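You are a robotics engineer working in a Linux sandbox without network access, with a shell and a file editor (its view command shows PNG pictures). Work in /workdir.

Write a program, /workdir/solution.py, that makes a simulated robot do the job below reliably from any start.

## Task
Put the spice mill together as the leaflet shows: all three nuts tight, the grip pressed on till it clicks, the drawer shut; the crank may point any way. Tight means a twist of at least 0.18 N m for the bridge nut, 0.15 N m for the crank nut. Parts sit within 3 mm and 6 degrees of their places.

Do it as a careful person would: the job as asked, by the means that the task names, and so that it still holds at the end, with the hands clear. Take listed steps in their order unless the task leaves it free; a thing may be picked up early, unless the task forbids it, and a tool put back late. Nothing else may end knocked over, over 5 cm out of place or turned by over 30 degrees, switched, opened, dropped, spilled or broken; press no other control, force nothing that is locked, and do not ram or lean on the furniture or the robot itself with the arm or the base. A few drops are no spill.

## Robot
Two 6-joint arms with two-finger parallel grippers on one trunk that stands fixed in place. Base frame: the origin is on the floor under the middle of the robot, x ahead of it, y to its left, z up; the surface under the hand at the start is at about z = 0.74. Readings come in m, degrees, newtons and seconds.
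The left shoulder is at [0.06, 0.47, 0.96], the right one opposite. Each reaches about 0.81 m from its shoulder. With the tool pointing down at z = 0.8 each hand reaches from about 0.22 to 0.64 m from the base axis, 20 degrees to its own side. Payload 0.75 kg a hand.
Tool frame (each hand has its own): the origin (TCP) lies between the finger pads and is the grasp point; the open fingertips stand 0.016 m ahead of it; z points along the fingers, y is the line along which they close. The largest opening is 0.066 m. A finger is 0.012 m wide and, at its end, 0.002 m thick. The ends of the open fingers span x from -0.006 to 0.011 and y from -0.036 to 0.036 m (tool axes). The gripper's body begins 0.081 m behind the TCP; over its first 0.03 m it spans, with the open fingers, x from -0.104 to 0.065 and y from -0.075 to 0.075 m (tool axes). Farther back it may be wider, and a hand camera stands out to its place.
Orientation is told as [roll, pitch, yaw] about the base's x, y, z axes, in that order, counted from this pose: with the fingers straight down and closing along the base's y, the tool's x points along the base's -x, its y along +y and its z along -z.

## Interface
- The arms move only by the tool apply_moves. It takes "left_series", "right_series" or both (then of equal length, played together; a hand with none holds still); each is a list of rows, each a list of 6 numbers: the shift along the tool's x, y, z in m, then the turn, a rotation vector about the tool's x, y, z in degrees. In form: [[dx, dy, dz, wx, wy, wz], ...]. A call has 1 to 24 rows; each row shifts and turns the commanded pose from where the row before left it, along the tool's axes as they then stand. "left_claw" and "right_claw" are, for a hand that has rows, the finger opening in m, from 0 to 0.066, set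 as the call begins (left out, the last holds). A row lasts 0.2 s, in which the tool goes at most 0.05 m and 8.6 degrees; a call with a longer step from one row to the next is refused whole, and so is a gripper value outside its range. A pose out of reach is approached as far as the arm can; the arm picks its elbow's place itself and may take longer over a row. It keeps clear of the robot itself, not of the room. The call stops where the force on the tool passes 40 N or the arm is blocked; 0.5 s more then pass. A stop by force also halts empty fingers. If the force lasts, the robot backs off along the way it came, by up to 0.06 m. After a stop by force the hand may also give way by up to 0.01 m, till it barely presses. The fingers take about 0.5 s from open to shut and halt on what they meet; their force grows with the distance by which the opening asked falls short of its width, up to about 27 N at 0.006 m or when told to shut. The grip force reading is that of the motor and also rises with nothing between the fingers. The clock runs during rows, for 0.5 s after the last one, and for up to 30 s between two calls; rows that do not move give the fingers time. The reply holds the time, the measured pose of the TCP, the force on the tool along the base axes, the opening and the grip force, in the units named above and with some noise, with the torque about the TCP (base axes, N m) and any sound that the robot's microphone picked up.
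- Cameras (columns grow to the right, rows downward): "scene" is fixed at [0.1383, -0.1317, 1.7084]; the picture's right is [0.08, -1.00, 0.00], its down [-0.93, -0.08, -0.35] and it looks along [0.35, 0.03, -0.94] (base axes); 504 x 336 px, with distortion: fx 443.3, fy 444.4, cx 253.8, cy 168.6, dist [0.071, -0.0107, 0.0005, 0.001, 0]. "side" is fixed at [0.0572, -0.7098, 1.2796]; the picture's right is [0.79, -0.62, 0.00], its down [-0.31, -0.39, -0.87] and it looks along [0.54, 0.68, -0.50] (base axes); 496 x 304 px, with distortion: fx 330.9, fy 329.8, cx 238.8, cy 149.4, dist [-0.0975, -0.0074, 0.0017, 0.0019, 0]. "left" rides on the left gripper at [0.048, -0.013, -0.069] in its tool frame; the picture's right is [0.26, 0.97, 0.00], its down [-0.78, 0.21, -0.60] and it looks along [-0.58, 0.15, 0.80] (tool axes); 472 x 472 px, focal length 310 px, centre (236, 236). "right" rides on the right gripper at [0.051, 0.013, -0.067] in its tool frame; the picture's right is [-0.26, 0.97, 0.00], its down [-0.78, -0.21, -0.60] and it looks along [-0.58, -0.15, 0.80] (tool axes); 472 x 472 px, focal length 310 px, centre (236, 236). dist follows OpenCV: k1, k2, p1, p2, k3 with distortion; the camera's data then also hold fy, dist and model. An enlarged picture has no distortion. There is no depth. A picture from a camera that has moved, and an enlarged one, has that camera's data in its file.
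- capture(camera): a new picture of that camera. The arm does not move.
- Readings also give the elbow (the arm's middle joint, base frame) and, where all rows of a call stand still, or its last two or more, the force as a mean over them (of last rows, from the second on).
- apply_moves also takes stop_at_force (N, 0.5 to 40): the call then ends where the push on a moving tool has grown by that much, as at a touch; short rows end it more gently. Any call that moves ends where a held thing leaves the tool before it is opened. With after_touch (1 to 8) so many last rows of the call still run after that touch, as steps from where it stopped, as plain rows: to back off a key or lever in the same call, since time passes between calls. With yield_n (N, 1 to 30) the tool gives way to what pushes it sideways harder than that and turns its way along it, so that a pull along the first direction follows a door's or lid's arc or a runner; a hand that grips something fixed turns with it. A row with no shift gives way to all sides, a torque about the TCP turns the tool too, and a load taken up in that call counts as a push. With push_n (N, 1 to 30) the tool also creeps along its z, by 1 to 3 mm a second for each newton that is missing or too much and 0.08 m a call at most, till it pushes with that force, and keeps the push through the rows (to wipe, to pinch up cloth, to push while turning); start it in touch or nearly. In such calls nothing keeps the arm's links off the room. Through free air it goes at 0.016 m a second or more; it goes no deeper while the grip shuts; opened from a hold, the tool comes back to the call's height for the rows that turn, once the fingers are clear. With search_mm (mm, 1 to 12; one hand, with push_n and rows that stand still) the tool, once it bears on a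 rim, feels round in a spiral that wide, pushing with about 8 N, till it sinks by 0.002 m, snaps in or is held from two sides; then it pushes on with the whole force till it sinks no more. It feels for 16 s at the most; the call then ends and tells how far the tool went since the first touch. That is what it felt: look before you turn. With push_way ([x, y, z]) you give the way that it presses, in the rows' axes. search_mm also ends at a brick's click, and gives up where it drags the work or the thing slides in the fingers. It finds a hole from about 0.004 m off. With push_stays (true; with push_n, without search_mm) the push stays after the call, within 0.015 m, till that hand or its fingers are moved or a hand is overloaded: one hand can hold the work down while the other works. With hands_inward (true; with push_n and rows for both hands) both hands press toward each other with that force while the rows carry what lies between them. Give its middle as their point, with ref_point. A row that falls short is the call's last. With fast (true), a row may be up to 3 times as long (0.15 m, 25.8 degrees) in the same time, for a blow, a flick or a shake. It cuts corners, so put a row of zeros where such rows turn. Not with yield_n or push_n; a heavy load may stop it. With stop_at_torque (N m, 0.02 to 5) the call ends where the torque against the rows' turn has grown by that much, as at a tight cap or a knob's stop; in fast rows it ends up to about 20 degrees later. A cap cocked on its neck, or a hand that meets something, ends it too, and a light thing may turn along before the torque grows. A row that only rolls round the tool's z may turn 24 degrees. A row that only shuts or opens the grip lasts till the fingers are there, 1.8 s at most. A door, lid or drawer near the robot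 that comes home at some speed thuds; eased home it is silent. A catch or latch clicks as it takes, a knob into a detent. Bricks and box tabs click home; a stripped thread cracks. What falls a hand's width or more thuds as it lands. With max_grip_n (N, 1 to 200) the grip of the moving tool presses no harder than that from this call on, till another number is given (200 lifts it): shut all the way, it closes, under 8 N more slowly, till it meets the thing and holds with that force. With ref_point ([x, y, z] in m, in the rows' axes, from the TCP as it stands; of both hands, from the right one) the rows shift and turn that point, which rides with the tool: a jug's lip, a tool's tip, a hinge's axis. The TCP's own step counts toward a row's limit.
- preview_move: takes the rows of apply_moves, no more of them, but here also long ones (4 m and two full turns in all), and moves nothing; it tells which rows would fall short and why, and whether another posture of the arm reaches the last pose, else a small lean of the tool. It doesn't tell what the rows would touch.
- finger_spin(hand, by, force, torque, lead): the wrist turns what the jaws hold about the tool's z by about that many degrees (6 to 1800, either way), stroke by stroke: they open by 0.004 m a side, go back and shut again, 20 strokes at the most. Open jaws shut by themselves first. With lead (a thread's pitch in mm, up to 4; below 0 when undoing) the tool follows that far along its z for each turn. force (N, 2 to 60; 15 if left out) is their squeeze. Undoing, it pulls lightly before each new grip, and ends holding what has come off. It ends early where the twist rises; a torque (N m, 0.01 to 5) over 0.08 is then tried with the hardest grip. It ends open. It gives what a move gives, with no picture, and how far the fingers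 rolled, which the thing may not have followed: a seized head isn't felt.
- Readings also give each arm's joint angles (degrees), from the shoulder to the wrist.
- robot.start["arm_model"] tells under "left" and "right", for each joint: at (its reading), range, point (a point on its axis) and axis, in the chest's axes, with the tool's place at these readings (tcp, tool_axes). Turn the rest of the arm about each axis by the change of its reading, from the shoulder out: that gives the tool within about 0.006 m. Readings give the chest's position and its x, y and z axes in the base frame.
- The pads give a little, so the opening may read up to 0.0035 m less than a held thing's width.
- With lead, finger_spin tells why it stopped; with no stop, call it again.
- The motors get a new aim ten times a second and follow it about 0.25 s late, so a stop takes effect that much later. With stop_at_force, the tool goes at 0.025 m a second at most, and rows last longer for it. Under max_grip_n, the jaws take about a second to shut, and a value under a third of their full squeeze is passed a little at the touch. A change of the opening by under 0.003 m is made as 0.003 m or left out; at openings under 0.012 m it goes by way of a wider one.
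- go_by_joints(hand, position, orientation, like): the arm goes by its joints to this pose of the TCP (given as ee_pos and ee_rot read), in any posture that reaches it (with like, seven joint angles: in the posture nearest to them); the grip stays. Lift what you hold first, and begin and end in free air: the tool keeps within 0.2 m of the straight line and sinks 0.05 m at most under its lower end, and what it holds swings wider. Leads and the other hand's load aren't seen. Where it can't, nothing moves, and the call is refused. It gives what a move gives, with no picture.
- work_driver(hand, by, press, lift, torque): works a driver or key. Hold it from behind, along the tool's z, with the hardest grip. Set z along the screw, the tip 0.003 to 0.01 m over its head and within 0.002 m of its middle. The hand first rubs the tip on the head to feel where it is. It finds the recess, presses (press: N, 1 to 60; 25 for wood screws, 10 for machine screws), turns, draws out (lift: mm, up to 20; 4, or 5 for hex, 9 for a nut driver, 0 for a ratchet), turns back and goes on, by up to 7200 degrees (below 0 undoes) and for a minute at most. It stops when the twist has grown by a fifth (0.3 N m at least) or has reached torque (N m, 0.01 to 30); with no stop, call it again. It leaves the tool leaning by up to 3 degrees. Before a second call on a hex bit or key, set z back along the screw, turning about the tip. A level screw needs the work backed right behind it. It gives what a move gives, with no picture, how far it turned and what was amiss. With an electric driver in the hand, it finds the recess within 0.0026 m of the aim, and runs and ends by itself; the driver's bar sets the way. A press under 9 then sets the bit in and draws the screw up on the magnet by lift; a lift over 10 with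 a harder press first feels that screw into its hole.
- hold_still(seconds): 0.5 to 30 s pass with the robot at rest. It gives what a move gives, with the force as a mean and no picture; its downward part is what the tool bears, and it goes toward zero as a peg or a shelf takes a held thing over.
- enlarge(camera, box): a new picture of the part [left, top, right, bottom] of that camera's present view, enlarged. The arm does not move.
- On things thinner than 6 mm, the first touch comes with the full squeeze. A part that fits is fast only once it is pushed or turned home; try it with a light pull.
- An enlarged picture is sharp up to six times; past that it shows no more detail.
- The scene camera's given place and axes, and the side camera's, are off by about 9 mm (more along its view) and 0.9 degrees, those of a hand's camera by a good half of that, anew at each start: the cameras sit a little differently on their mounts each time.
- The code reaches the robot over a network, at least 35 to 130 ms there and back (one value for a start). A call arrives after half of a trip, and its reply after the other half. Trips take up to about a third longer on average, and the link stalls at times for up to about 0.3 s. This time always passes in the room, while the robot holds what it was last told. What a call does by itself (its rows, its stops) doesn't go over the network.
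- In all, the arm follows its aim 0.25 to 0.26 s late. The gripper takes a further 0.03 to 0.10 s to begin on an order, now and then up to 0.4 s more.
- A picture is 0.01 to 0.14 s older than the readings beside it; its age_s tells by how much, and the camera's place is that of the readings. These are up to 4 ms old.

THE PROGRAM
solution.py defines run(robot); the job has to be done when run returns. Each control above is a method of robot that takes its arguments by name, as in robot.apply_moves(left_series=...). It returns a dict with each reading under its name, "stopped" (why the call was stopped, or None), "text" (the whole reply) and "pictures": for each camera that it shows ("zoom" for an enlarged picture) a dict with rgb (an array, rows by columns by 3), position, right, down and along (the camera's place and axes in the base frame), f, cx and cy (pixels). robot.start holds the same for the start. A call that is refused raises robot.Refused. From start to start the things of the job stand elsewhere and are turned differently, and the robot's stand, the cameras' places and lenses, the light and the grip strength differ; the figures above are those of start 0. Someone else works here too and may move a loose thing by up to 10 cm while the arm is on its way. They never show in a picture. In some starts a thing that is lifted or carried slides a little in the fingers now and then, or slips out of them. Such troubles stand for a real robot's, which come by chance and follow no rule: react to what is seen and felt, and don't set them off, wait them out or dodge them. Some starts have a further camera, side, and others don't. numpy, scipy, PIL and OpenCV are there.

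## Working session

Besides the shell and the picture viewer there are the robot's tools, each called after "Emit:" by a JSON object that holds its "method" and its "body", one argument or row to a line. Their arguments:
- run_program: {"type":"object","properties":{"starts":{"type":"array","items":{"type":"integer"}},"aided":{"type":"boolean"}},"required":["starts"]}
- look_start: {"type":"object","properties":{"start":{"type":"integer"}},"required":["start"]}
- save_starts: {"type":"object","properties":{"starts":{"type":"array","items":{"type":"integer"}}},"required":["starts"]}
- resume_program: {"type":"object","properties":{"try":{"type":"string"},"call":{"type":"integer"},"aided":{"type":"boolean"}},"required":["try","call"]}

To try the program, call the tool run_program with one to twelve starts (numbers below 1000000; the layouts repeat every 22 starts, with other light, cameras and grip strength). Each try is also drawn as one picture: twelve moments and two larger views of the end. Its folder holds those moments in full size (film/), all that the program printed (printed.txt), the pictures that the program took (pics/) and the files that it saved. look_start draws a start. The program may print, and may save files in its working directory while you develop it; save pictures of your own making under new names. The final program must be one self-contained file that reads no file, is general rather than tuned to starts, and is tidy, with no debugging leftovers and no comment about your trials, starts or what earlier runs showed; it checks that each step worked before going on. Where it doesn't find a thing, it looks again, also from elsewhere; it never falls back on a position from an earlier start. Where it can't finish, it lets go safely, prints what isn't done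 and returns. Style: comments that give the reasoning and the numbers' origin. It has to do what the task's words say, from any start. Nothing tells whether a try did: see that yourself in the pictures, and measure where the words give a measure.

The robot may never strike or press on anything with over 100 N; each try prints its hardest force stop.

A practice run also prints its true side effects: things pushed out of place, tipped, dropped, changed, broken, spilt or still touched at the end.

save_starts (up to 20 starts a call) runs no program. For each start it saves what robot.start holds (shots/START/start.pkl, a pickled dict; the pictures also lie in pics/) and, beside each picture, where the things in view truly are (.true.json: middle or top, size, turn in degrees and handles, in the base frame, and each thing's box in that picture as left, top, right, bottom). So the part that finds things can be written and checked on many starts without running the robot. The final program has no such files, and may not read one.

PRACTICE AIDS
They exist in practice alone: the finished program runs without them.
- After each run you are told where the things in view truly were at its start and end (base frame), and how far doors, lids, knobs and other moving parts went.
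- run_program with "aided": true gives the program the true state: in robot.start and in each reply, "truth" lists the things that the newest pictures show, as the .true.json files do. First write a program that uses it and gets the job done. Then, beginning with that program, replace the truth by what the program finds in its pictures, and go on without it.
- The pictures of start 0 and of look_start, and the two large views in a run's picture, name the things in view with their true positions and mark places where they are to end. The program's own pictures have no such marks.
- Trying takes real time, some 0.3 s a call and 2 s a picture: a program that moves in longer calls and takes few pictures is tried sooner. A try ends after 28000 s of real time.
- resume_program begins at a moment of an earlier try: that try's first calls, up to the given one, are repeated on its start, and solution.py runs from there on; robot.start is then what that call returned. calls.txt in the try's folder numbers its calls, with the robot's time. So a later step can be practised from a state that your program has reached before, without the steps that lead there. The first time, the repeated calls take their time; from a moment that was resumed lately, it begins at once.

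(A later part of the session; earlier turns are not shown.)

```bash
cd /workdir; cat src/90_job.py src/60_job.py
```

```text
# ---------------------------------------------------------------------------------------------------------------
# The leaflet's steps.  Each can be begun again after a mishap.
# ---------------------------------------------------------------------------------------------------------------

DRAWER_SEAT, BRIDGE_SEAT = shift(-6, 0, PORCH), shift(z=108) @ turn(2, 90)
NUT_SEATS = shift(0, STUD_Y, 122), shift(0, -STUD_Y, 122)
CRANK_SEAT, CAP_SEAT = shift(z=144), shift(z=156)
SAGGING = shift(z=0.4) @ turn(1, 5.5)       # the crank, till the cap clamps it
# The twists to stop at, well over the task's 0.18 and 0.15 N m; the fingers slip at about 0.35.
NUT_TWIST, CAP_TWIST = 0.26, 0.22


class Job(Fitter):
    team = None     # the hold that steadies the crank

    def fitted(self, kind, seat=None):
        """The part of a kind that is on the mill, or on the thread over a seat; None if there is none."""
        for thing in self.things:
            if thing.kind == kind and not thing.loose and (seat is None or norm((thing.pose - seat)[:2, 3]) < 5):
                return thing

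    def in_place(self, kind, seat):
        """The part that is on a seat, or None.  One that is lost, and isn't on the table, may have fallen there."""
        if kind in self.missing():
            self.survey()
        for arm in sorted(self.arms, key=lambda arm: norm(arm.shoulder - seat[:3, 3])):
            if kind in self.missing() and not self.fitted(kind, seat) and not arm.held:
                thing, P = Thing(kind, seat), self.outlook(arm, seat[:3, 3] + (0, 0, 25))
                if P is not None:
                    self.travel(arm, P, OPEN)
                    if self.see_seated(arm, thing, shift(z=THREAD * (kind in THREADED)) @ seat) > 0.55:
                        self.things.append(thing)
        return self.fitted(kind, seat)

    def find_bearings(self):
        for arm in self.arms:
            arm.swing(PARKED[arm.side], OPEN)
        self.find_mill()
        self.survey(by_hand=False)
        for arm in self.arms:
            self.calibrate(arm)
            self.park(arm)
        for thing in [t for t in self.things if not t.sure]:
            self.attempt(f'make out the {thing.kind}', partial(self.inspect, thing))
        if self.missing():
            self.survey()

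    def start_drawer(self):
        """Slides the drawer a third of the way in, as far as the fingers on its sides allow."""
        # Its back dips a little, so that it feels the porch and stays well under the lintel.
        begun = shift(-52, 0, PORCH + 1.5) @ turn(1, 3)
        leave, lane = partial(hold_on_mill, [begun], (-42, 0, 0)), Room(self.lane())
        apart = {t: lane.distance(apply(t.pose, t.shape.points), 99) for t in self.movable() if t.kind != 'drawer'}
        for thing in sorted(apart, key=apart.get):
            room = Room([t for t in self.things if t.kind != 'drawer'])
            cramped = all(effort(leave(arm, grasp, room)) > 3 for arm in self.arms for grasp in grasps_for('drawer'))
            if apart[thing] < (40 if cramped else 0) and not self.put_aside(thing):
                self.free(thing)
        hold = self.fetch('drawer', leave)
        arm, self.seen = hold.arm, np.eye(4)

        def tool(x, z=0):
            return self.seen @ shift(x, 0, z) @ begun @ inv(arm.held[1])

        self.travel(arm, tool(-52, 40))
        self.lower(arm, tool(-48, 12), step=10)
        # The opening is 2 mm wider than the drawer and 10 mm higher.  Later attempts aim a little beside.
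        for aside, height in ((0, 1), (0, 0), (1, 1), (-1, 0), (2, 0), (-2, 1)):
            self.align(arm, self.mill)
            self.see_held(arm)
            self.seen = shift(y=aside) @ self.seen
            arm.settle(tool(-46, 7), 1, 3, 3)
            self.lower(arm, tool(-44, height), step=3, feel=0)
            if self.push(arm, tool(0, height + 0.5), 3.5) < 8:
                self.lower(arm, tool(0, -2), step=2, feel=0)
                drawer, left = arm.held[0], (tool(0) - arm.pose)[0, 3]
                self.let_go(arm, OPEN)
                drawer.pose, drawer.loose = shift(-52 - left, 0, PORCH), False
                return
            arm.line(tool(-48, 3), 5)
            self.lift(arm, 9)
        raise Trouble('the drawer did not go into its opening')

    def shut_drawer(self):
        """Pushes on its front with the fingers wide astride the knob: they slide 7 mm aside, and must not hook it."""
        drawer = self.fitted('drawer')
        room = self.room(drawer)
        grasps = [Grasp(lean((-36, 0, 14), azimuth, tilt) @ shift(z=-16), 34, 42, abs(tilt - 52) / 30 + abs(azimuth) / 30)
                  for tilt in (38, 45, 52, 60) for azimuth in (0, -15, 15)]
        hold = min((hold_on_mill([shift(-8) @ DRAWER_SEAT], (-52, 0, 0), arm, grasp, room)
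                    for arm in self.arms for grasp in grasps),
                   key=lambda h: h.cost + h.grasp.cost)
        if hold.cost == np.inf:
            raise Trouble('no hand can push the drawer')
        arm = hold.arm
        self.travel(arm, shift(-14, 0, 35) @ drawer.pose @ hold.grasp.pose, hold.grasp.opening)
        self.align(arm, self.mill)
        self.lower(arm, self.seen @ shift(-12) @ drawer.pose @ hold.grasp.pose, step=8)
        # The aim lies 8 mm beyond shut, and the corners of the tilted fingertips stand 3 mm ahead of their middle.
        left = self.push(arm, self.seen @ shift(8) @ DRAWER_SEAT @ hold.grasp.pose, 6) - 11
        arm.line(shift(-40, 0, 30) @ arm.pose, 8)
        drawer.pose = shift(-max(left, 0)) @ DRAWER_SEAT
        found = self.see_fitted(arm, drawer, (3, 1, 0.5, 0.5, 0.5, 1))
        print('  SHUT', left, round(found.score, 2), gap(DRAWER_SEAT, found.pose))
        if found.score > 0.45:
            left = (DRAWER_SEAT - found.pose)[0, 3]
        drawer.pose = shift(-max(left, 0)) @ DRAWER_SEAT
        if left > 2.5:
            raise Trouble(f'the drawer stands {left:.0f} mm open')

    def fetch_for(self, kind, seat, dislike=lambda arm, grasp: 0):
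        """Fetches a part that goes straight down onto its seat."""
        way = WAYS[kind]

        def leave(arm, grasp, room):
            hold = hold_on_mill([shift(z=way.depth) @ seat @ turn(2, a) for a in spins(kind)],
                                (0, 0, way.rise - way.depth), arm, grasp, room)
            hold.cost += dislike(arm, grasp)
            return hold

        hold = self.fetch(kind, leave)
        hold.pose = shift(z=-way.depth) @ hold.pose
        return hold

    def place(self, kind, seat):
        if not self.in_place(kind, seat):
            hold = self.fetch_for(kind, seat)
            self.insert(hold, self.mill)
            self.release(hold, hold.pose)

    def fit_spindle(self):
        """Before it goes in for good, the spindle serves to draw out what no hand can get at, in either hand."""
        def dislike(arm, grasp):
            # Held high up, it keeps the hand above the mill's studs.
            return np.inf if arm in used else rake * ((88 - grasp.pose[2, 3]) / 6 + abs(147 - slant(grasp.pose)) / 10)

        if self.in_place('spindle', shift(z=RECESS)):
            return
        if self.missing():
            self.survey()
        if not any(arm.held for arm in self.arms):
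            self.bring_near(self.arms)
        used, rake = [], bool(self.stranded())
        while not used or (len(used) < 2 and self.stranded(np.inf)):
            if used:
                self.fitted('spindle').loose = True
            hold = self.fetch_for('spindle', shift(z=RECESS), dislike)
            used.append(hold.arm)
            self.bring_near([hold.arm])
            self.insert(hold, self.mill)
            self.release(hold, hold.pose)

    def fit_nut(self, seat, torque):
        nut = self.in_place('nut', seat)
        if nut:
            hold = self.reach_nut(nut, seat, self.arms)
        else:
            hold = self.fetch('nut', partial(hold_for_turning, seat))
            nut = self.start_nut(hold, self.mill)
        self.screw(hold, nut, torque)

    def fit_crank(self):
        """The crank is laid so that it points where a hand can steady it."""
        if self.fitted('crank') or (self.team and self.in_place('crank', self.team.pose @ SAGGING)):
            return
        teams = [self.teamwork(CRANK_SEAT @ turn(2, a)) for a in range(105, 256, 15)]
        print('  TEAMS', [(round(heading(t.pose[:2, 0])), round(t.cost, 1)) for t in teams])
        least = min(team.cost for team in teams)

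        def leave(arm, grasp, room):
            holds = [hold_on_mill([team.pose], (0, 0, WAYS['crank'].rise), arm, grasp, room) for team in teams]
            for hold, team in zip(holds, teams):
                hold.cost, hold.team = hold.cost + team.cost - least, team
            return min(holds, key=lambda h: h.cost)

        if least == np.inf:
            raise Trouble('no hand can steady the crank')
        hold = self.fetch('crank', leave)
        crank, self.team = hold.arm.held[0], hold.team
        self.insert(hold, self.fitted('spindle'))
        self.release(hold, hold.pose @ SAGGING)
        crank.pose = hold.pose

    def fit_cap(self):
        """The spindle would turn along with the cap, so the other hand steadies the crank meanwhile."""
        crank, cap = self.fitted('crank'), self.in_place('cap', CAP_SEAT)
        self.find_crank(crank)
        if abs(gap(crank.pose, self.team.pose)[5]) > 15:
            team = self.teamwork(crank.pose)
            self.team = team if team.cost < np.inf else self.team
        holder, turner = self.team.arm, self.other(self.team.arm)

        def leave(arm, grasp, room):
            if arm is holder:
                return Hold(np.inf, arm, grasp, None)
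            return hold_for_turning(CAP_SEAT, arm, grasp, room + Room([Thing('hand', self.team.pose @ self.team.grasp.pose)]))

        hold = None if cap else self.fetch('cap', leave)
        try:
            self.steady(crank, self.team)
            if cap:
                hold = self.reach_nut(cap, CAP_SEAT, [turner])
            else:
                cap = self.start_nut(hold, self.fitted('spindle'))
            # Till the crank is clamped, only the spindle's friction holds it; a push of 8 mm, some 6 N, is enough.
            self.screw(hold, cap, CAP_TWIST, press=8)
        finally:
            self.attempt('take a hand away', partial(self.clear, turner))
            self.things = [t for t in self.things if t.kind != 'hand']
            holder.jaws(40)
            self.lift(holder, 32)

    def fit_grip(self):
        crank = self.fitted('crank')
        self.find_crank(crank)
        seat = crank.pose @ shift(PIN, 0, 9.7)
        if self.in_place('grip', seat):         # it fell onto the pin, so it hasn't clicked
            self.fitted('grip').loose = True
        # A hand that points upward can hardly see the crank.
        hold = self.fetch_for('grip', seat, lambda arm, grasp: max(100 - slant(grasp.pose), 0) / 15)
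        arm = hold.arm
        self.insert(hold, crank)
        # It clicks at about 16 N; the arm gives some 2 mm for each newton.
        arm.heard, clicked = '', False
        for _ in range(14):
            way = gap(arm.pose, self.seen @ hold.pose @ inv(arm.held[1])) / 2
            if way[2] > 2 and not arm.bearing:      # it has gone by the pin
                break
            way[2] = -6
            arm.line(arm.leant(moved(arm.pose, way)), 2)
            print('    press', way, arm.force, arm.heard)
            clicked = 'snap' in arm.heard or 'click' in arm.heard
            if clicked or arm.force[2] > 32:
                break
        arm.ease()
        if not clicked and not self.caught(arm):
            self.lift(arm, 25)
            raise Trouble('the grip did not click')
        grip = arm.held[0]
        self.let_go(arm, hold.grasp.opening)
        self.see_seated(arm, grip, seat)
        grip.loose = False

    def steps(self):
        return [
            ('find the mill and its parts', self.find_bearings),
            ('put the drawer in', self.start_drawer),
            ('shut the drawer', self.shut_drawer),
            ('stand the spindle in the body', self.fit_spindle),
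            ('put the ring burr on', partial(self.place, 'ring', shift(z=RECESS))),
            ('put the hopper on', partial(self.place, 'hopper', shift(z=TOP))),
            ('put the bridge on', partial(self.place, 'bridge', BRIDGE_SEAT)),
            # One nut tightened alone would tip the bridge over the hopper's rim.
            ('run the first bridge nut down', partial(self.fit_nut, NUT_SEATS[0], None)),
            ('tighten the second bridge nut', partial(self.fit_nut, NUT_SEATS[1], NUT_TWIST)),
            ('tighten the first bridge nut', partial(self.fit_nut, NUT_SEATS[0], NUT_TWIST)),
            ('put the crank on', self.fit_crank),
            ('tighten the crank nut', self.fit_cap),
            ('press the grip on', self.fit_grip),
        ]

    def clear(self, arm):
        """Takes a hand away from wherever it is, with what it holds, and parks it."""
        if abs(arm.joints - PARKED[arm.side]).max() > 6:
            if arm.held:
                self.lift(arm, 30)
            elif self.room().clearance(arm.pose, arm.width) < 15:
                self.withdraw(arm)
            self.park(arm)

    def attempt(self, name, action):
        """Tells whether an action worked."""
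        try:
            action()
            return True
        except (Trouble, self.robot.Refused, ArithmeticError, LookupError, ValueError) as trouble:
            print(f'Trying to {name}: {trouble}.')
            if not isinstance(trouble, Trouble): __import__('traceback').print_exc(file=__import__('sys').stdout)
            if getattr(trouble, 'lost', None):
                self.forget(trouble.lost)
            return False

    def recover(self):
        """Parks the hands that hold nothing."""
        for arm in self.arms:
            if arm.held is None:
                if arm.width < 55:
                    arm.jaws(arm.width + 10)
                self.attempt('take a hand away', partial(self.clear, arm))

    def work(self, steps):
        """Does the steps in order, each with up to twelve attempts.  Gives those that are left."""
        for i, (name, step) in enumerate(steps):
            for self.setbacks in range(12):
                if self.attempt(name, step):
                    break
                self.recover()
            else:
                return steps[i:]
        return []

    def finish(self):
        """Leaves both hands empty and clear of the work."""
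        for arm in self.arms:
            if arm.held:
                self.attempt('put a part down', partial(self.put_down, arm))
        self.recover()


def run(robot):
    job = Job(robot)
    left = job.work(job.steps())
    job.finish()
    print('Not done: ' + '; '.join(name for name, _ in left) + '.' if left else 'The mill is put together.')
# ---------------------------------------------------------------------------------------------------------------
# Knowing where things are, and getting about among them
# ---------------------------------------------------------------------------------------------------------------

PARKED = {'left': np.array([20, -20, 97, 0, 100, 0.0]), 'right': np.array([-20, -20, 97, 0, 100, 0.0])}
MIDDLE = np.array([0, 0, TOP])          # of the mill
# What the arm lags by turns with the tool, so a long swing can end 25 mm too far out.  An elbow bent by this much
# has 35 mm to spare.
BENT = 50


class Cell:
    """The two arms and the things on the table."""

    def __init__(self, robot):
        self.robot = robot
        self.arms = [Arm(robot, side) for side in SHOULDERS]
        self.mill, self.stand = Thing('mill', np.eye(4)), Thing('stand', np.eye(4))
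        self.things = [self.mill, self.stand]
        self.sightings = []
        self.blanks = []        # places where a part seemed to be, but a close look found none
        self.setbacks = 0       # in the present step
        self.begun = False      # once the hands are at work, a part may have fallen over

    def other(self, arm):
        return self.arms[arm is self.arms[0]]

    def room(self, *without):
        return Room([t for t in self.things if t not in without])

    def scenery(self, *without):
        return [(t.shape, t.pose) for t in self.things if t.shape and t not in without]

    # ----- calibration -----

    def find_mill(self):
        """Finds the mill in the overview, and so where the robot and the scene camera stand in its frame."""
        x0, x1, y0, y1 = area = (300, 720, -300, 300)       # where both arms can work on it
        picture = mosaic(self.robot, level(oblong(x0 - 100, x1 + 100, y0 - 100, y1 + 100), TABLE_Z))
        view = View(picture, shift(z=-TABLE_Z) @ camera_pose(picture))
        belief, mill = Tints(view, area, shift(z=-TABLE_Z)).search('mill', [], (8, 8, 8, 0.5, 0.5, 6))
        if belief < 0.45:
            raise Trouble('the mill was not found')
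        self.things, self.sightings = [self.mill, self.stand], []
        found = locate(view, mill.shape, mill.pose, (8, 8, 8, 0.5, 0.5, 6), reach=8)
        self.scene = inv(found.pose) @ view.camera
        self.base = shift(z=-TABLE_Z) @ turn(2, -heading(found.pose[:2, 0])) @ shift(*-found.pose[:2, 3])
        # The mat around the mill, as far as a hand could get at a part on it: x0, x1, y0, y1.
        self.area = (TABLE_EDGE - 25 - found.pose[0, 3], 260, -470, 470)
        self.unknowns = np.zeros(28)
        self.solve()

    def solve(self):
        """Fits the robot's place, and each arm's joint offsets and tool offset, to all sightings of the mill."""
        def adopt(x):
            self.stand.pose = shift(*x[:3]) @ turn(2, x[3]) @ self.base
            for i, arm in enumerate(self.arms):
                arm.base = self.stand.pose
                arm.offsets, arm.tool = x[4 + 12 * i:10 + 12 * i], from_vector(x[10 + 12 * i:16 + 12 * i])

        def errors(x):
            adopt(x)
            frame = shift(*MIDDLE)
            rest = [root @ to_vector(inv(frame) @ arm.pose_at(q) @ mill @ frame) for arm, q, mill, root in self.sightings]
            spread = np.r_[25, 25, 3, 1, np.tile([1, 1.5, 2, 3, 3, 3, 2, 2, 2, 0.5, 0.5, 0.5], 2)]
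            return np.concatenate([*rest, x / spread])

        self.unknowns = least_squares(errors, self.unknowns, loss='soft_l1', f_scale=2, xtol=1e-4).x
        adopt(self.unknowns)

    def see_mill(self, arm, sigma=(3, 3, 3, 0.7, 0.7, 0.7), view=None):
        """Where the mill is by this arm's reckoning, here and now; None if it is not made out."""
        view = view or arm.look()
        frame = shift(*MIDDLE)
        found = locate(view, self.mill.shape, np.eye(4), sigma, frame, self.scenery(self.mill))
        if found.score < 0.5 or found.count < 60:
            return None
        # What the arm's model leaves unexplained, 0.5 mm and 0.15 degrees, bounds the worth of a sighting.
        spread = np.linalg.inv(found.weight + 1e-6 * np.eye(6)) + np.diag(np.repeat([0.5, 0.15], 3) ** 2)
        root = np.linalg.cholesky(np.linalg.inv(spread)).T
        self.sightings.append((arm, view.joints, inv(arm.pose_at(view.joints)) @ found.pose, root))
        return found.pose

    def calibrate(self, arm):
        """Looks at the mill in postures that differ in every joint."""
        outward = heading(-arm.shoulder)
        # The fingers stand out best against the plain mat.
        for x, y in ((-150, 100), (-120, 220), (-60, 300), (-180, 20)):
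            self.travel(arm, lean((x, y * np.sign(arm.shoulder[1]), 300), outward, 0))
            if arm.find_eye() > 0.6:
                break
        else:
            raise Trouble(f'the {arm.side} camera did not make out its fingers')
        seen = 0
        for tilt, aside, twist, distance in ((25, 0, 0, 190), (40, 30, 0, 170), (10, 35, 25, 170), (5, 0, -30, 150),
                                             (20, -35, -20, 170), (40, -30, 15, 160), (45, 0, 0, 150), (25, 0, 0, 130)):
            # The camera sees best what lies a little above the fingers' line.
            poses = [lean(MIDDLE, outward + aside * k, tilt + more) @ turn(2, twist * k) @ shift(30, 0, -distance - back)
                     for more, back, k in ((0, 0, 1), (8, 20, 1), (15, 40, 0.8), (20, 80, 0.6), (25, 120, 0.5))]
            poses = [P for P in poses if arm.margin(P) > 0 and arm.strain(P) < 0.8 and self.room().clearance(P, OPEN) > 25]
            if poses:
                self.travel(arm, shift(z=15) @ poses[0])
                arm.line(poses[0])
                if self.see_mill(arm, (20, 20, 15, 3, 3, 3) if seen < 3 else (6, 6, 6, 1.5, 1.5, 1.5)) is not None:
                    seen += 1
                    self.solve()
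        if seen < 4:
            raise Trouble(f'the {arm.side} camera did not make out the mill')

    # ----- finding the parts -----

    def outlook(self, arm, point, *without):
        """A pose from which the hand's camera sees a point on the table and what lies around it, or None."""
        room, scenery, plate, best = self.room(), self.scenery(*without), Room([self.stand]), (-np.inf, None)
        for distance, tilt in ((240, 10), (240, 25), (240, 40), (300, 25), (300, 40)):
            for aside in (0, -25, 25, -50, 50, -75, 75):
                P = lean(point, heading(point - arm.shoulder) + aside, tilt) @ shift(20, 0, -distance)
                if (arm.margin(P) > 0 and room.clearance(P, OPEN) > 25
                        and not View(arm.lens, P @ arm.eye).hidden(point[None], scenery).any()):
                    # The line of sight should also pass well clear of the stand's plate.
                    best = max(best, (plate.distance(np.linspace(point, (P @ arm.eye)[:3, 3], 20)[4:], 35), P),
                               key=lambda b: b[0])
        return best[1]

    def overview(self, corners):
        """The scene camera's view of a part of the mat."""
        for arm in self.arms:
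            self.park(arm)
        return View(mosaic(self.robot, apply(inv(self.base), level(corners, 0))), self.scene)

    def views(self, by_hand):
        """Views of the mat: the scene camera's first, then the hands' of what that one sees worst."""
        yield self.overview(oblong(*self.area))
        for arm in (arm for arm in self.arms if by_hand and not arm.held):
            side = np.sign(arm.shoulder[1])
            for x, y in ((85, 20), (-130, 40), (20, 130), (-190, 280), (90, 300)):
                P = self.outlook(arm, np.array([x, side * y, 15]))
                if P is not None:
                    self.travel(arm, P, OPEN)
                    yield arm.look()
            self.park(arm)

    def missing(self):
        kinds = list(LOOSE)
        for thing in self.things:
            if thing.kind in kinds:
                kinds.remove(thing.kind)
        return kinds

    def survey(self, by_hand=True):
        """Looks for all things whose place isn't known."""
        for view in self.views(by_hand):
            tints = Tints(view, self.area, self.stand.pose)
            if not any(t.kind == 'leaflet' for t in self.things):
                found = tints.leaflet()
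                if found.score > 0.7 and found.count > 80:
                    self.things.append(Thing('leaflet', found.pose))
            for kind in self.missing():
                thing = self.find(tints, kind)
                if thing:
                    self.things.append(thing)
            if not self.missing():
                return
        self.blanks = []        # the close look may have been the wrong one

    def find(self, tints, kind):
        """A thing of a kind in a view, or None.  The spindle stands in its block till it is taken."""
        for block in (t for t in self.things if (t.kind, kind) == ('block', 'spindle')):
            thing = Thing(kind, block.pose @ shift(z=18))
            if not self.begun or locate(tints.view, thing.shape, thing.pose, (1.5, 1.5, 1, 0.5, 0.5, 0.1)).score > 0.4:
                return thing
        if self.begun or kind != 'spindle':
            belief, thing = tints.search(kind, self.scenery(), (4, 4, 2, 0.5, 0.5, 8), None if self.begun else 1,
                                         [point for k, point in self.blanks if k == kind])
            print('survey', kind, round(belief, 2), thing and to_vector(thing.pose))
            if belief > 0.3:
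                thing.sure = kind == 'block' or (belief > 0.5 and not self.begun)
                return thing

    def inspect(self, thing):
        """Finds where a part has got to and on which side it lies: from close by, or else with the scene camera."""
        arms = sorted((arm for arm in self.arms if not arm.held), key=lambda arm: norm(arm.shoulder - thing.middle))
        for arm in arms:
            P = self.outlook(arm, thing.middle, thing)
            if P is not None:
                self.travel(arm, P, OPEN)
                view = arm.look(thing.middle, 2 * thing.shape.radius + 90)
                break
        else:
            view = self.overview(oblong(-60, 60, -60, 60) + thing.middle[:2])
        belief, seen = Tints(view, self.area, self.stand.pose).search(
            thing.kind, self.scenery(thing), (4, 4, 1.5, 0.5, 0.5, 8), None if self.begun else 1)
        print('inspect', thing.kind, round(belief, 2), seen and to_vector(seen.pose))
        if belief < 0.3:
            raise Trouble(f'the {thing.kind} is not where it seemed to be', thing)
        thing.pose, thing.sure = seen.pose, True

    def forget(self, thing):
        """A part is not where it was thought to be; the spindle may have been moved with its block."""
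        self.blanks += [] if thing.sure else [(thing.kind, thing.middle)]
        self.things = [t for t in self.things if t is not thing and (thing.kind, t.kind) != ('spindle', 'block')]

    def loose(self, kind):
        """The loose things of a kind."""
        if kind in self.missing():
            self.survey()
        things = [t for t in self.things if t.kind == kind and t.loose]
        if not things:
            raise Trouble(f'the {kind} was not found')
        for thing in things:
            if not thing.sure:
                self.inspect(thing)
        return things

    # ----- getting about -----

    def raised(self, arm, P, height):
        """A pose higher up, drawn in toward the shoulder till the elbow is well bent."""
        inward = (arm.shoulder - P[:3, 3]) * (1, 1, 0)
        for share in np.arange(0, 0.3, 0.02):
            higher = shift(*inward * share + (0, 0, height)) @ P
            if arm.margin(higher) > -3 and arm.joints_for(higher)[2] > BENT:
                break
        return higher

    def travel(self, arm, P, claw=None):
        """Takes a hand to a pose.  The other arm makes way, unless its hand has to stay at the mill."""
        if not any(t.kind == 'hand' for t in self.things):
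            self.park(self.other(arm))
        self.go(arm, P, claw)

    def go(self, arm, P, claw=None):
        """Takes the hand, and what it holds, to a pose over all that is in the way."""
        if arm.overstretched:
            arm.line(shift(z=max(300 - arm.pose[2, 3], 0)) @ arm.pose)
            arm.jump(PARKED[arm.side])
        room, start = self.room(*[arm.held[0]] if arm.held else []), arm.pose
        claw = None if arm.held else claw
        opening = max(arm.width, claw or 0)

        def clearance(M):
            if arm.held is None:
                return room.clearance(M, opening)
            load = apply(M @ arm.held[1], arm.held[0].shape.points)
            return min(room.clearance(M, opening), room.distance(load), load[:, 2].min())

        def shortfall(route):
            stops, worst = [arm.joints, *route], 0
            for a, b in zip(stops, stops[1:]):
                for t in np.linspace(0, 1, int(abs(b - a).max() / 2) + 2)[1:]:
                    M = arm.pose_at(a + (b - a) * t)
                    # The arm strays the more, the farther it is from either end.
                    wanted = min(25, *(c + 0.2 * norm(M[:3, 3] - end[:3, 3]) for c, end in ends))
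                    worst = max(worst, wanted - clearance(M))
            return worst

        ends, best = [(clearance(M), M) for M in (start, P)], None
        stretched = arm.joints_for(P)[2] < BENT and abs(arm.joints_for(P) - arm.joints).max() > 15
        for height in (0, 60, 110, 160, 210, 260, 310):
            stops = [self.raised(arm, M, max(height - M[2, 3], 15)) for M in (start, P)
                     if height > M[2, 3] + 15 or (M is P and stretched)]
            route = [arm.joints_for(M) for M in (*stops, P)]
            short = shortfall(route)
            if best is None or short < best[0]:
                best = short, route
            if short < 2:
                break
        for q in best[1]:
            if not arm.swing(q, claw):
                raise Trouble(f'the {arm.side} arm was stopped on its way: {arm.reply["stopped"]}')

    def park(self, arm):
        if abs(arm.joints - PARKED[arm.side]).max() > 6:
            self.go(arm, arm.pose_at(PARKED[arm.side]))
```

```bash
cd /workdir; cat src/50_survey.py; cat src/70_handle.py
```

```text
# ---------------------------------------------------------------------------------------------------------------
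# Searching a whole picture: colour proposes places, the edge fit confirms them
# ---------------------------------------------------------------------------------------------------------------

TABLE_Z, TABLE_EDGE = 740, 200      # in the base frame; the stand's plate comes up to that edge

# Tints as log(red / green), log(blue / green) and log(brightness), each less the mat's, and their spreads.
# Taken against the mat they hardly depend on the light or the camera.
WOOD, BLACK = ((0.39, -0.28, -0.1), (0.12, 0.14, 0.6)), ((0.13, 0.12, -0.65), (0.09, 0.09, 0.4))
STEEL = (0.08, 0.08, -0.4), (0.09, 0.09, 0.8)
TINTS = {'mill': ((0.41, -0.12, -0.5), (0.12, 0.1, 0.5)), 'block': WOOD, 'drawer': WOOD, 'grip': WOOD,
         'hopper': ((0.7, -0.63, -0.9), (0.22, 0.35, 0.7)), 'crank': ((1.0, 0.02, -0.3), (0.3, 0.18, 0.7)),
         'nut': ((0.3, -0.75, 0), (0.17, 0.3, 0.8)), 'ring': STEEL, 'spindle': STEEL, 'bridge': BLACK, 'cap': BLACK}
# After how many degrees an upright thing looks the same again, and in what steps its heading is tried.
TURNS = {'mill': (360, 12), 'block': (90, 10), 'drawer': (360, 10), 'bridge': (180, 6), 'crank': (360, 8),
         'grip': (1, 20), 'cap': (60, 20), 'hopper': (1, 15), 'ring': (1, 20), 'nut': (1, 20), 'spindle': (1, 5)}
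# The tilts (about y, then about x) in which a thing can lie: the faces of its convex hull that are under its
# weight.  The first is how it is best taken from.
RESTS = {'mill': [(0, 0)], 'block': [(0, 0)], 'spindle': [(95.4, 0)], 'grip': [(75.2, 0), (0, 0)],
         'drawer': [(0, 0), (180, 0), (90, 0), (0, 90), (0, -90)], 'bridge': [(0, 0), (0, 90)],
         'crank': [(0, 0), (170, 0), (0, 90), (0, -90)], 'ring': [(0, 0), (90, 0), (180, 0)],
         'hopper': [(0, 0), (78.4, 0), (180, 0)], 'nut': [(0, 0), (44, 0), (90, 0), (180, 0)],
         'cap': [(0, 0), (38, 0), (90, 0), (180, 0)]}
LEAFLET_LEAN = turn(1, 30)


def resting(kind, pitch, roll):
    """A thing so tilted on the table, its middle over the origin."""
    shape, M = SHAPES[kind], turn(1, pitch) @ turn(0, roll)
    return shift(*-apply(M, shape.middle)[:2], -apply(M, shape.points)[:, 2].min()) @ M


def period(kind, M):
    """After how many degrees about the vertical a thing at a pose looks the same again."""
    return TURNS[kind][0] if abs(M[2, 2]) > 0.9 else 360


def mosaic(robot, corners):
    """One sharp picture without distortion of the scene within some corners (base frame), joined from enlargements."""
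    lens = robot.start['pictures']['scene']
    p = apply(inv(camera_pose(lens)), corners)
    p = p[:, :2] / p[:, 2:]
    r2, (k1, k2) = (p ** 2).sum(1, keepdims=True), lens.get('dist', (0, 0))[:2]
    u = p * (1 + k1 * r2 + k2 * r2 ** 2) * lens['f'] + (lens['cx'], lens['cy'])
    wanted = cv2.convexHull(u.astype(np.float32))
    size = np.array(lens['rgb'].shape[1::-1])
    tile = size // 4                    # four times enlarged, a pixel is about 0.7 mm
    last = np.clip(u.max(0) - tile, 0, size - tile)
    first = np.clip(u.min(0), 0, last)
    counts = np.ceil((last - first) / (tile - 8)).astype(int) + 1
    tiles = []
    for x in np.linspace(first[0], last[0], counts[0]).astype(int):
        for y in np.linspace(first[1], last[1], counts[1]).astype(int):
            if cv2.intersectConvexConvex(wanted, np.float32(oblong(x, x + tile[0], y, y + tile[1])))[0] > 0:
                box = [int(v) for v in (x, y, x + tile[0], y + tile[1])]
                tiles.append(robot.enlarge(camera='scene', box=box)['pictures']['zoom'])
    f = tiles[0]['f']
    spans = np.array([[(np.array(corner) - (t['cx'], t['cy'])) * f / t['f']
                       for corner in ((0, 0), t['rgb'].shape[1::-1])] for t in tiles])
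    origin = spans[:, 0].min(0)
    size = tuple(int(v) for v in spans[:, 1].max(0) - origin)
    total, weight = 0, 1e-6
    for t, span in zip(tiles, spans):
        k = f / t['f']
        to_whole = np.c_[np.eye(2) * k, span[0] - origin + (k - 1) / 2]
        inside = np.pad(np.ones(np.subtract(t['rgb'].shape[:2], 2), np.uint8), 1)
        share = cv2.warpAffine(cv2.distanceTransform(inside, cv2.DIST_C, 3), to_whole, size)[..., None]
        total = total + share * cv2.warpAffine(t['rgb'], to_whole, size, flags=cv2.INTER_CUBIC)
        weight = weight + share
    return dict(tiles[0], rgb=(total / weight).astype(np.uint8), cx=-origin[0], cy=-origin[1])


class Tints:
    """A view's colours as tints against the mat, at half its size."""

    def __init__(self, view, area, stand):
        self.view = view
        log = np.log(view.image[::2, ::2] + 4)
        tint = np.stack([log[..., 0] - log[..., 1], log[..., 2] - log[..., 1], log.mean(2)], -1)
        pixels = np.stack(np.indices(tint.shape[:2])[::-1], -1)
        x, y, _ = np.moveaxis(self.ground(pixels, 0), -1, 0)
        # The stand's plate, as dark as some parts, hangs over the table's near edge from 40 to 96 mm up.
        self.open = np.all([apply(inv(stand), self.ground(pixels, z))[..., 0] > TABLE_EDGE + beyond
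                            for z, beyond in ((0, -18), (40, 6), (96, 6))], 0)
        self.inside = self.open & (x > area[0]) & (x < area[1]) & (y > area[2]) & (y < area[3]) & (tint[..., 2] > 2.2)
        green = self.inside & (tint[..., 0] + tint[..., 1] < -0.1)
        self.tint = tint - (np.median(tint[green], 0) if green.any() else 0)
        self.mat = np.exp(-0.5 * ((self.tint[..., :2] / 0.07) ** 2).sum(2))

    def ground(self, u, z):
        """Where the rays through some pixels meet the height z."""
        view = self.view
        rays = np.concatenate([(2 * u - view.centre) / view.f, np.ones_like(u[..., :1])], -1) @ view.camera[:3, :3].T
        return view.camera[:3, 3] + rays * (z - view.camera[2, 3]) / np.minimum(rays[..., 2:], -1e-3)

    def likeness(self, kind):
        middle, spread = TINTS[kind]
        return np.exp(-0.5 * (((self.tint - middle) / spread) ** 2).sum(2)) * (1 - self.mat)

    def covered(self, things):
        mask = np.zeros(self.mat.shape, np.uint8)
        for shape, M in things:
            for triangle in np.int32(self.view.pixels(apply(M, shape.points)).clip(-9999, 9999) / 2)[shape.triangles]:
                cv2.fillConvexPoly(mask, triangle, 1)
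        return mask > 0

    def free(self, others):
        return self.open & ~self.covered([*others, *self.view.blockers])

    def belief(self, kind, found, others):
        """Rates a fit from 0 to 1: by its edges, the colour within them, and a change of colour outside."""
        likeness, free = self.likeness(kind), self.free(others)
        whole = self.covered([(SHAPES[kind], found.pose)])
        around = (cv2.dilate(whole.view(np.uint8), np.ones((9, 9))) > 0) & ~whole & free
        if (whole & free).sum() < 0.45 * whole.sum() or not around.any():
            return 0.0
        inside, outside = likeness[whole & free].mean(), likeness[around].mean()
        return found.score * float(np.clip((inside - outside) / (0.12 if TINTS[kind] is STEEL else 0.25), 0, 1))

    def blobs(self, kind, others):
        """Pixels where the colour suggests a thing of a kind, the likeliest first."""
        scale = self.view.f / 2 / norm(self.ground(self.view.size / 4, 0) - self.view.camera[:3, 3])
        blur = np.clip(0.35 * min(SHAPES[kind].radius, 20 if kind == 'spindle' else 999) * scale, 2, 30)
        likeness = (self.likeness(kind) * self.free(others)).astype(np.float32)
        blobs = (cv2.GaussianBlur(likeness, (0, 0), blur) - cv2.GaussianBlur(likeness, (0, 0), 2.5 * blur)) * self.inside
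        while blobs.max() > 0.02:
            u = cv2.minMaxLoc(blobs)[3]
            cv2.circle(blobs, u, int(3 * blur), 0, -1)
            yield np.array(u, float)

    def search(self, kind, others, sigma, rests=1, blanks=()):
        """The likeliest thing of a kind on the table, in one of its first rests and not at a blank; and the belief."""
        shape, view, best = SHAPES[kind], self.view, (0.0, None)
        for rest in (resting(kind, *tilts) for tilts in RESTS[kind][:rests]):
            height, headings = apply(rest, shape.middle)[2], range(0, period(kind, rest), TURNS[kind][1])
            for u in islice(self.blobs(kind, others), 4 + 30 // len(headings)):
                x, y, _ = self.ground(u, height)
                reach = 8 + (0.8 if kind == 'spindle' else 0.3) * shape.radius
                slid = [view.slide(shape, shift(x, y) @ turn(2, a) @ rest, reach, others) for a in headings]
                belief = 0
                for match, M in sorted(slid, key=lambda s: -s[0])[:2]:
                    at = apply(M, shape.middle)
                    if match > 0.1 and all(norm((at - blank)[:2]) > 12 for blank in blanks):
                        # Sliding goes across the view; back along the ray, the thing is on the table again.
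                        thing = Thing(kind, shift(*(self.ground(view.pixels(at) / 2, height) - at)) @ M)
                        found = fit([(view, shape, np.eye(4))], thing.pose, thing.pose, sigma, shift(*thing.middle), others)
                        thing.slide_to(found.pose)
                        belief = max(belief, self.belief(kind, found, others))
                        best = max(best, (belief, thing), key=lambda b: b[0])
                if belief > 0.7:
                    break
        return best

    def leaflet(self):
        """The leaflet stands behind the mill and faces it; it is matched by its outline alone."""
        view, shape = self.view, SHAPES['leaflet']
        slid = [view.slide(shape, shift(160, y) @ turn(2, a) @ LEAFLET_LEAN, 80, step=4)
                for a in range(-30, 31, 2) for y in (-100, 0, 100)]
        fits = []
        for _, M in sorted(slid, key=lambda s: -s[0])[:4]:
            M = shift(*self.ground(view.pixels(M[:3, 3]) / 2, 0) - M[:3, 3]) @ M
            fits.append(fit([(view, shape, np.eye(4))], M, M, (30, 30, 3, 0.5, 1, 5), pose(None, M[:3, 3]),
                            reaches=(24, 16, 10, 6, 4, 3, 2)))
        return max(fits, key=lambda f: f.score)
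# ---------------------------------------------------------------------------------------------------------------
# Choosing grasps, picking a part up and setting it down
# ---------------------------------------------------------------------------------------------------------------

APPROACH = 55       # the hand comes in along its fingers from this far, where its camera sees all of a part


class Hold:
    """An arm and a grasp that can take or leave a part at a pose, and how awkward that is."""

    def __init__(self, cost, arm, grasp, M, stroke=0):
        self.cost, self.arm, self.grasp, self.pose, self.stroke = cost, arm, grasp, M, stroke
        self.failures = 0


def effort(*holds):
    """How awkward some holds with one grasp are together."""
    return holds[0].grasp.cost + sum(hold.cost for hold in holds)


def feasible(holds):
    return sorted((hold for hold in holds if hold.cost < np.inf), key=effort)


def spins(kind):
    """The turns about a part's own axis that leave it as it is."""
    return range(0, 360, {'drawer': 360, 'crank': 360, 'bridge': 180, 'cap': 60}.get(kind, 10))


def easiest(arm, grasp, room, opening, options):
    """The least awkward of some options (the part's pose, the tool's path), by joint margins and clearance."""
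    rated = []
    for M, path in options:
        q = arm.joints_for(path[0])
        if (q > LOWEST).all() and (q < HIGHEST).all():
            margin = min(arm.margin(P) for P in path)
            if margin > -2:
                slope = abs(path[0][2, 1])
                cost = max(0, 1 - margin / 12, arm.strain(path[0])) + (abs(q[3]) + abs(q[5])) / 300 + 2 * slope
                rated.append((cost, M, path))
    best = Hold(np.inf, arm, grasp, None)
    for cost, M, path in sorted(rated, key=lambda r: r[0]):
        crowding = 0
        for P in path:
            if cost + crowding < best.cost:
                clear = room.clearance(P, opening)
                crowding = max(crowding, 2 * max(0, 1 - clear / 12) ** 2 if clear > 2.5 else np.inf)
        if cost + crowding < best.cost:
            best = Hold(cost + crowding, arm, grasp, M)
    return best


def hold_on_table(arm, grasp, kind, M, room, roll=0.3):
    """The jaws close about level: roll is the sine of their greatest slope."""
    options = []
    for spin in spins(kind):
        P = M @ turn(2, spin) @ grasp.pose
        if abs(P[2, 1]) < roll and P[2, 2] < -0.3:
            path = [P, P @ shift(z=-18), P @ shift(z=-APPROACH), shift(z=25) @ P @ shift(z=-30)]
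            options.append((M @ turn(2, spin), path))
    return easiest(arm, grasp, room, grasp.opening, options)


def off_the_table(kind, grasp):
    """Whether a grasp keeps the hand off the table, with the part in its first rest."""
    poses = [resting(kind, *RESTS[kind][0]) @ turn(2, spin) @ grasp.pose for spin in spins(kind)]
    return any(abs(P[2, 1]) < 0.3 and Room([]).clearance(P, grasp.opening) > 2.5 for P in poses)


def hold_on_mill(goals, way_out, arm, grasp, room):
    """The part comes to one of its goals against way_out, a shift; the hand leaves along its fingers."""
    options = [(goal, [goal @ grasp.pose, goal @ grasp.pose @ shift(z=-25),
                       *(shift(*np.multiply(way_out, k)) @ goal @ grasp.pose for k in (0.25, 0.5, 1))]) for goal in goals]
    return easiest(arm, grasp, room, min(grasp.width + 8, OPEN), options)


# A nut on its thread is held this much nearer the fingertips than it is carried, which keeps them 6 mm off its seat.
SHALLOW = shift(z=-4.5)


def hold_for_turning(seat, arm, grasp, room):
    """The longest stroke about a nut's axis, up to 144 degrees; the pose is the nut's where the stroke begins."""
    def free(angle):
        path = [seat @ turn(2, angle) @ shift(z=height) @ grasp.pose @ SHALLOW for height in (0, 10, 22)]
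        return all(arm.margin(P) > 0 for P in path) and all(room.clearance(P, grasp.opening) > 3.5 for P in path)

    angles = heading(seat[:3, 3] - arm.shoulder) + np.arange(-120, 121, 6)
    angles = np.array([a for a in angles if free(a)])
    run = max(np.split(angles, np.flatnonzero(np.diff(angles) > 7) + 1), key=len)
    stroke = min(6 * (len(run) - 1), 144)
    if stroke < 36:
        return Hold(np.inf, arm, grasp, None)
    begin, end = (seat @ turn(2, run.mean() + k * stroke / 2) for k in (1, -1))
    return Hold(200 / stroke - 1 + max(arm.strain(M @ grasp.pose) for M in (begin, end)), arm, grasp, begin, stroke)


class Handler(Cell):
    def takes(self, kind, M, room, grasps):
        return (hold_on_table(arm, grasp, kind, M, room) for grasp in grasps for arm in self.arms)

    def plan(self, thing, leave):
        """The legs (a hold to take, a hold to leave) that bring a part to the mill: one, or two by way of the table.

        leave(arm, grasp, room) gives the hold at the mill.  The legs come with their cost.
        """
        room, kind = self.room(thing), thing.kind
        takes = list(self.takes(kind, thing.pose, room, grasps_for(kind)))
        leaves = [leave(take.arm, take.grasp, room) for take in takes]
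        direct = min(zip(takes, leaves), key=lambda leg: effort(*leg))
        best, takes, leaves = [direct], feasible(takes)[:4], feasible(leaves)
        if not leaves:
            raise Trouble(f'no hand can bring the {kind} to its place')
        leaves = [hold for hold in leaves if off_the_table(kind, hold.grasp)][:5]
        # A second leg takes a minute and is one more chance to slip, so it has to be clearly easier.
        limit = effort(*direct) - (9 if kind == 'spindle' else 2)
        takes = takes or feasible(self.takes(kind, thing.pose, room, rough_grasps(kind)))[:6]
        if takes and leaves and limit > effort(takes[0]) + effort(leaves[0]):
            for M in self.free_places(thing, RESTS[kind][0], takes[0].arm, leaves[0].arm):
                first = min(((h, hold_on_table(h.arm, h.grasp, kind, M, room)) for h in takes),
                            key=lambda leg: effort(*leg))
                if effort(*first) + effort(leaves[0]) < limit:
                    second = min(((hold_on_table(h.arm, h.grasp, kind, M, room), h) for h in leaves),
                                 key=lambda leg: effort(*leg))
                    if effort(*first) + effort(*second) < limit:
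                        best, limit = [first, second], effort(*first) + effort(*second) - 0.3
        return sum(effort(*leg) + 2 for leg in best), best

    def lane(self):
        """What the drawer and the hand that brings it pass through."""
        return [Thing('lane', np.eye(4))] if any(t.kind == 'drawer' and t.loose for t in self.things) else []

    def ahead(self, point):
        """How far a point is from the table's near edge."""
        return apply(inv(self.stand.pose), point)[0] - TABLE_EDGE

    def free_places(self, thing, tilts, *arms, spots=8):
        """Poses of a tilted part on free patches of the mat; first those that are roomy and that the arms reach well."""
        room, rest = self.room(thing, self.stand), resting(thing.kind, *tilts)
        room += Room(self.lane() if thing.kind != 'drawer' else [])
        rated = []
        for p in (np.array([x, y, 5.0]) for x in range(-290, 60, 25) for y in range(-325, 326, 25)):
            spare = room.distance(p[None], 99) - min(thing.shape.radius, 45)
            ahead = self.ahead(p) - thing.shape.radius
            if spare > 12 and ahead > 45:
                reach = max(abs(norm((p - arm.shoulder)[:2]) - 450) for arm in arms)
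                rated.append((reach + 3 * max(45 - spare, 0) + max(110 - ahead, 0), *p[:2]))
        poses = [shift(x, y) @ turn(2, a) @ rest for _, x, y in sorted(rated)[:spots]
                 for a in range(0, period(thing.kind, rest), 20)]
        return [M for M in poses if room.distance(apply(M, thing.shape.points)) > 12]

    def see_lying(self, arm, thing, spread):
        """Looks at a part on the table.  Gives its pose by this arm's reckoning, here and now."""
        view = arm.look(thing.middle, 2.2 * thing.shape.radius + 4 * spread)
        sigma = (spread, spread, 1.5, 0.5, 0.5, spread if period(thing.kind, thing.pose) > 1 else 0.1)
        found = locate(view, thing.shape, thing.pose, sigma, others=self.scenery(thing))
        if found.count < 20:        # out of this camera's sight
            return thing.pose
        if found.score < 0.33:
            raise Trouble(f'the {thing.kind} is not where it was', thing)
        thing.slide_to(found.pose)
        return found.pose

    def see_held(self, arm):
        """Measures how the part sits in the fingers; gives the fit's score."""
        thing, held = arm.held
        view = arm.look(apply(arm.pose @ held, thing.shape.middle), 2.3 * thing.shape.radius)
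        pads, others = arm.pose @ shift(z=PAD), self.scenery(thing)
        # Between the pads it can slide, and turn about the line along which they close, far more than otherwise.
        found = locate(view, thing.shape, arm.pose @ held, (2, 0.7, 2, 2, 5, 2), pads, others)
        guesses = [pads @ turn(1, a) @ inv(pads) @ arm.pose @ held for a in range(-36, 37, 4)]
        wider = locate(view, thing.shape, arm.pose @ held, (5, 1, 5, 2, 25, 2), pads, others, guesses, keep=3)
        found = wider if wider.score > found.score + 0.06 else found
        if found.score > 0.25:
            arm.held = thing, inv(arm.pose) @ found.pose
        return found.score

    def pick(self, thing, hold):
        arm, grasp = hold.arm, hold.grasp
        thing.pose = hold.pose
        way_in = [thing.pose @ grasp.pose @ shift(z=-back) for back in (APPROACH, 35, 15)]
        self.travel(arm, shift(z=12) @ way_in[0], self.room(thing).widest(way_in, grasp.opening))
        arm.line(way_in[0])
        arm.line(self.see_lying(arm, thing, 6) @ grasp.pose @ shift(z=-28), 8, stop_at_force=GENTLY)
        M = self.see_lying(arm, thing, 1.5)
        P = M @ grasp.pose
        arm.settle(P @ shift(z=-22), 1.2, 3, 5)
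        arm.line(P @ shift(z=-9), 3, grasp.opening, stop_at_force=GENTLY)
        arm.settle(P, 0.8, 1, 2)
        print('before', gap(P, arm.pose))
        if norm(gap(P, arm.pose)[:3]) > 5:
            raise Trouble(f'the hand did not get to the {thing.kind}', thing)
        arm.jaws(0, max_grip_n=200)
        print('width', arm.width, gap(P, arm.pose))
        if not max(grasp.width - 4.5, 0.5 * grasp.width) < arm.width < grasp.width + 3:
            raise Trouble(f'the fingers missed the {thing.kind}', thing)
        arm.held, arm.hold, self.begun = (thing, inv(arm.pose) @ M), hold, True
        if Room([self.stand]).distance(apply(shift(z=35) @ M, thing.shape.points)) < 10:
            arm.line(arm.pose @ shift(z=-45), 5)        # out from under the stand's plate
        self.lift(arm, 30 if norm(M[:2, 3]) > 60 else WAYS[thing.kind].rise)       # off the table, or off the spindle
        self.see_held(arm)

    def lift(self, arm, height):
        """Goes straight up.  The shoulder's friction first swallows some 15 mm, so it goes in stages and steers."""
        start = arm.pose
        for _ in range(int(height / 10) + 7):
            left = height - (arm.pose - start)[2, 3]
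            if left < 4:
                break
            arm.line(shift(z=height - left + min(left, 14)) @ start, 4)

    def lower(self, arm, P, free=0.0, step=4.0, feel=4.0, axis=None):
        """Lowers the hand to a pose, or till it bears on something.  Gives the height left.

        It steers down to the height free above the pose.  Where a rim holds it up, it feels round in
        spirals up to feel wide, also turning a little about an upright axis.
        """
        lag, width = 0.0, 2.5
        while True:
            start = arm.pose
            way = gap(start, P)
            left, stuck = -way[2], arm.bearing or lag > 30      # in free air it lags by 25 mm at most
            if left < 1.2 or (stuck and (left < 3 or width > feel)):
                return left
            if stuck:
                a = np.arange(1, 25) * np.pi / 4
                r = width * np.minimum(a / 12, np.minimum(1, (a[-1] - a) / 2))
                about = start if axis is None else axis
                about, twist = shift(*about[:3, 3]), r * np.sin(a / 3) * (0 if axis is None else 0.5)
                arm.follow([arm.leant(shift(x + way[0], y + way[1]) @ about @ turn(2, t) @ inv(about) @ start)
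                            for x, y, t in zip(r * np.cos(a), r * np.sin(a), twist)], stop_at_force=18)
                sunk = (start - arm.pose)[2, 3]
                lag, width = 0 if arm.reply['stopped'] else lag - sunk, 2.5 if sunk > 3 else width + 1.5
                print('    wiggle', gap(P, arm.pose), round(lag, 1), arm.force)
                continue
            # Steering a hand that doesn't sink would only wind the arm up.
            if lag > 0:
                arm.nod(depth := 3)
            else:
                way *= left > free
                way[2] = -(depth := min(step, left + 0.5))
                arm.line(arm.leant(moved(start, way)), step / 2.5)
            sunk = (start - arm.pose)[2, 3]
            lag = 0 if sunk > 0.35 * depth else lag + depth - sunk
            print('    sink', gap(P, arm.pose), round(lag, 1), arm.force)

    def let_go(self, arm, opening):
        thing, held = arm.held
        arm.ease()
        thing.pose, arm.held = arm.pose @ held, None
        arm.jaws(opening)
        self.withdraw(arm)

    def withdraw(self, arm):
        arm.line(shift(z=12) @ arm.pose @ shift(z=-45), 6)

    def set_down(self, hold):
        """Leaves the held part on the table.  One that can't be left in its first rest falls into some rest."""
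        arm = hold.arm
        thing = arm.held[0]
        self.travel(arm, shift(z=40) @ hold.pose @ inv(arm.held[1]))
        arm.line(shift(z=18) @ hold.pose @ inv(arm.held[1]), 6)
        seen = self.see_held(arm) > 0.5
        self.lower(arm, hold.pose @ inv(arm.held[1]), feel=0)
        self.let_go(arm, hold.grasp.opening)
        thing.pose = shift(*(thing.pose - hold.pose)[:2, 3]) @ hold.pose
        thing.sure = seen and abs(slant(hold.pose) - RESTS[thing.kind][0][0]) < 1
```

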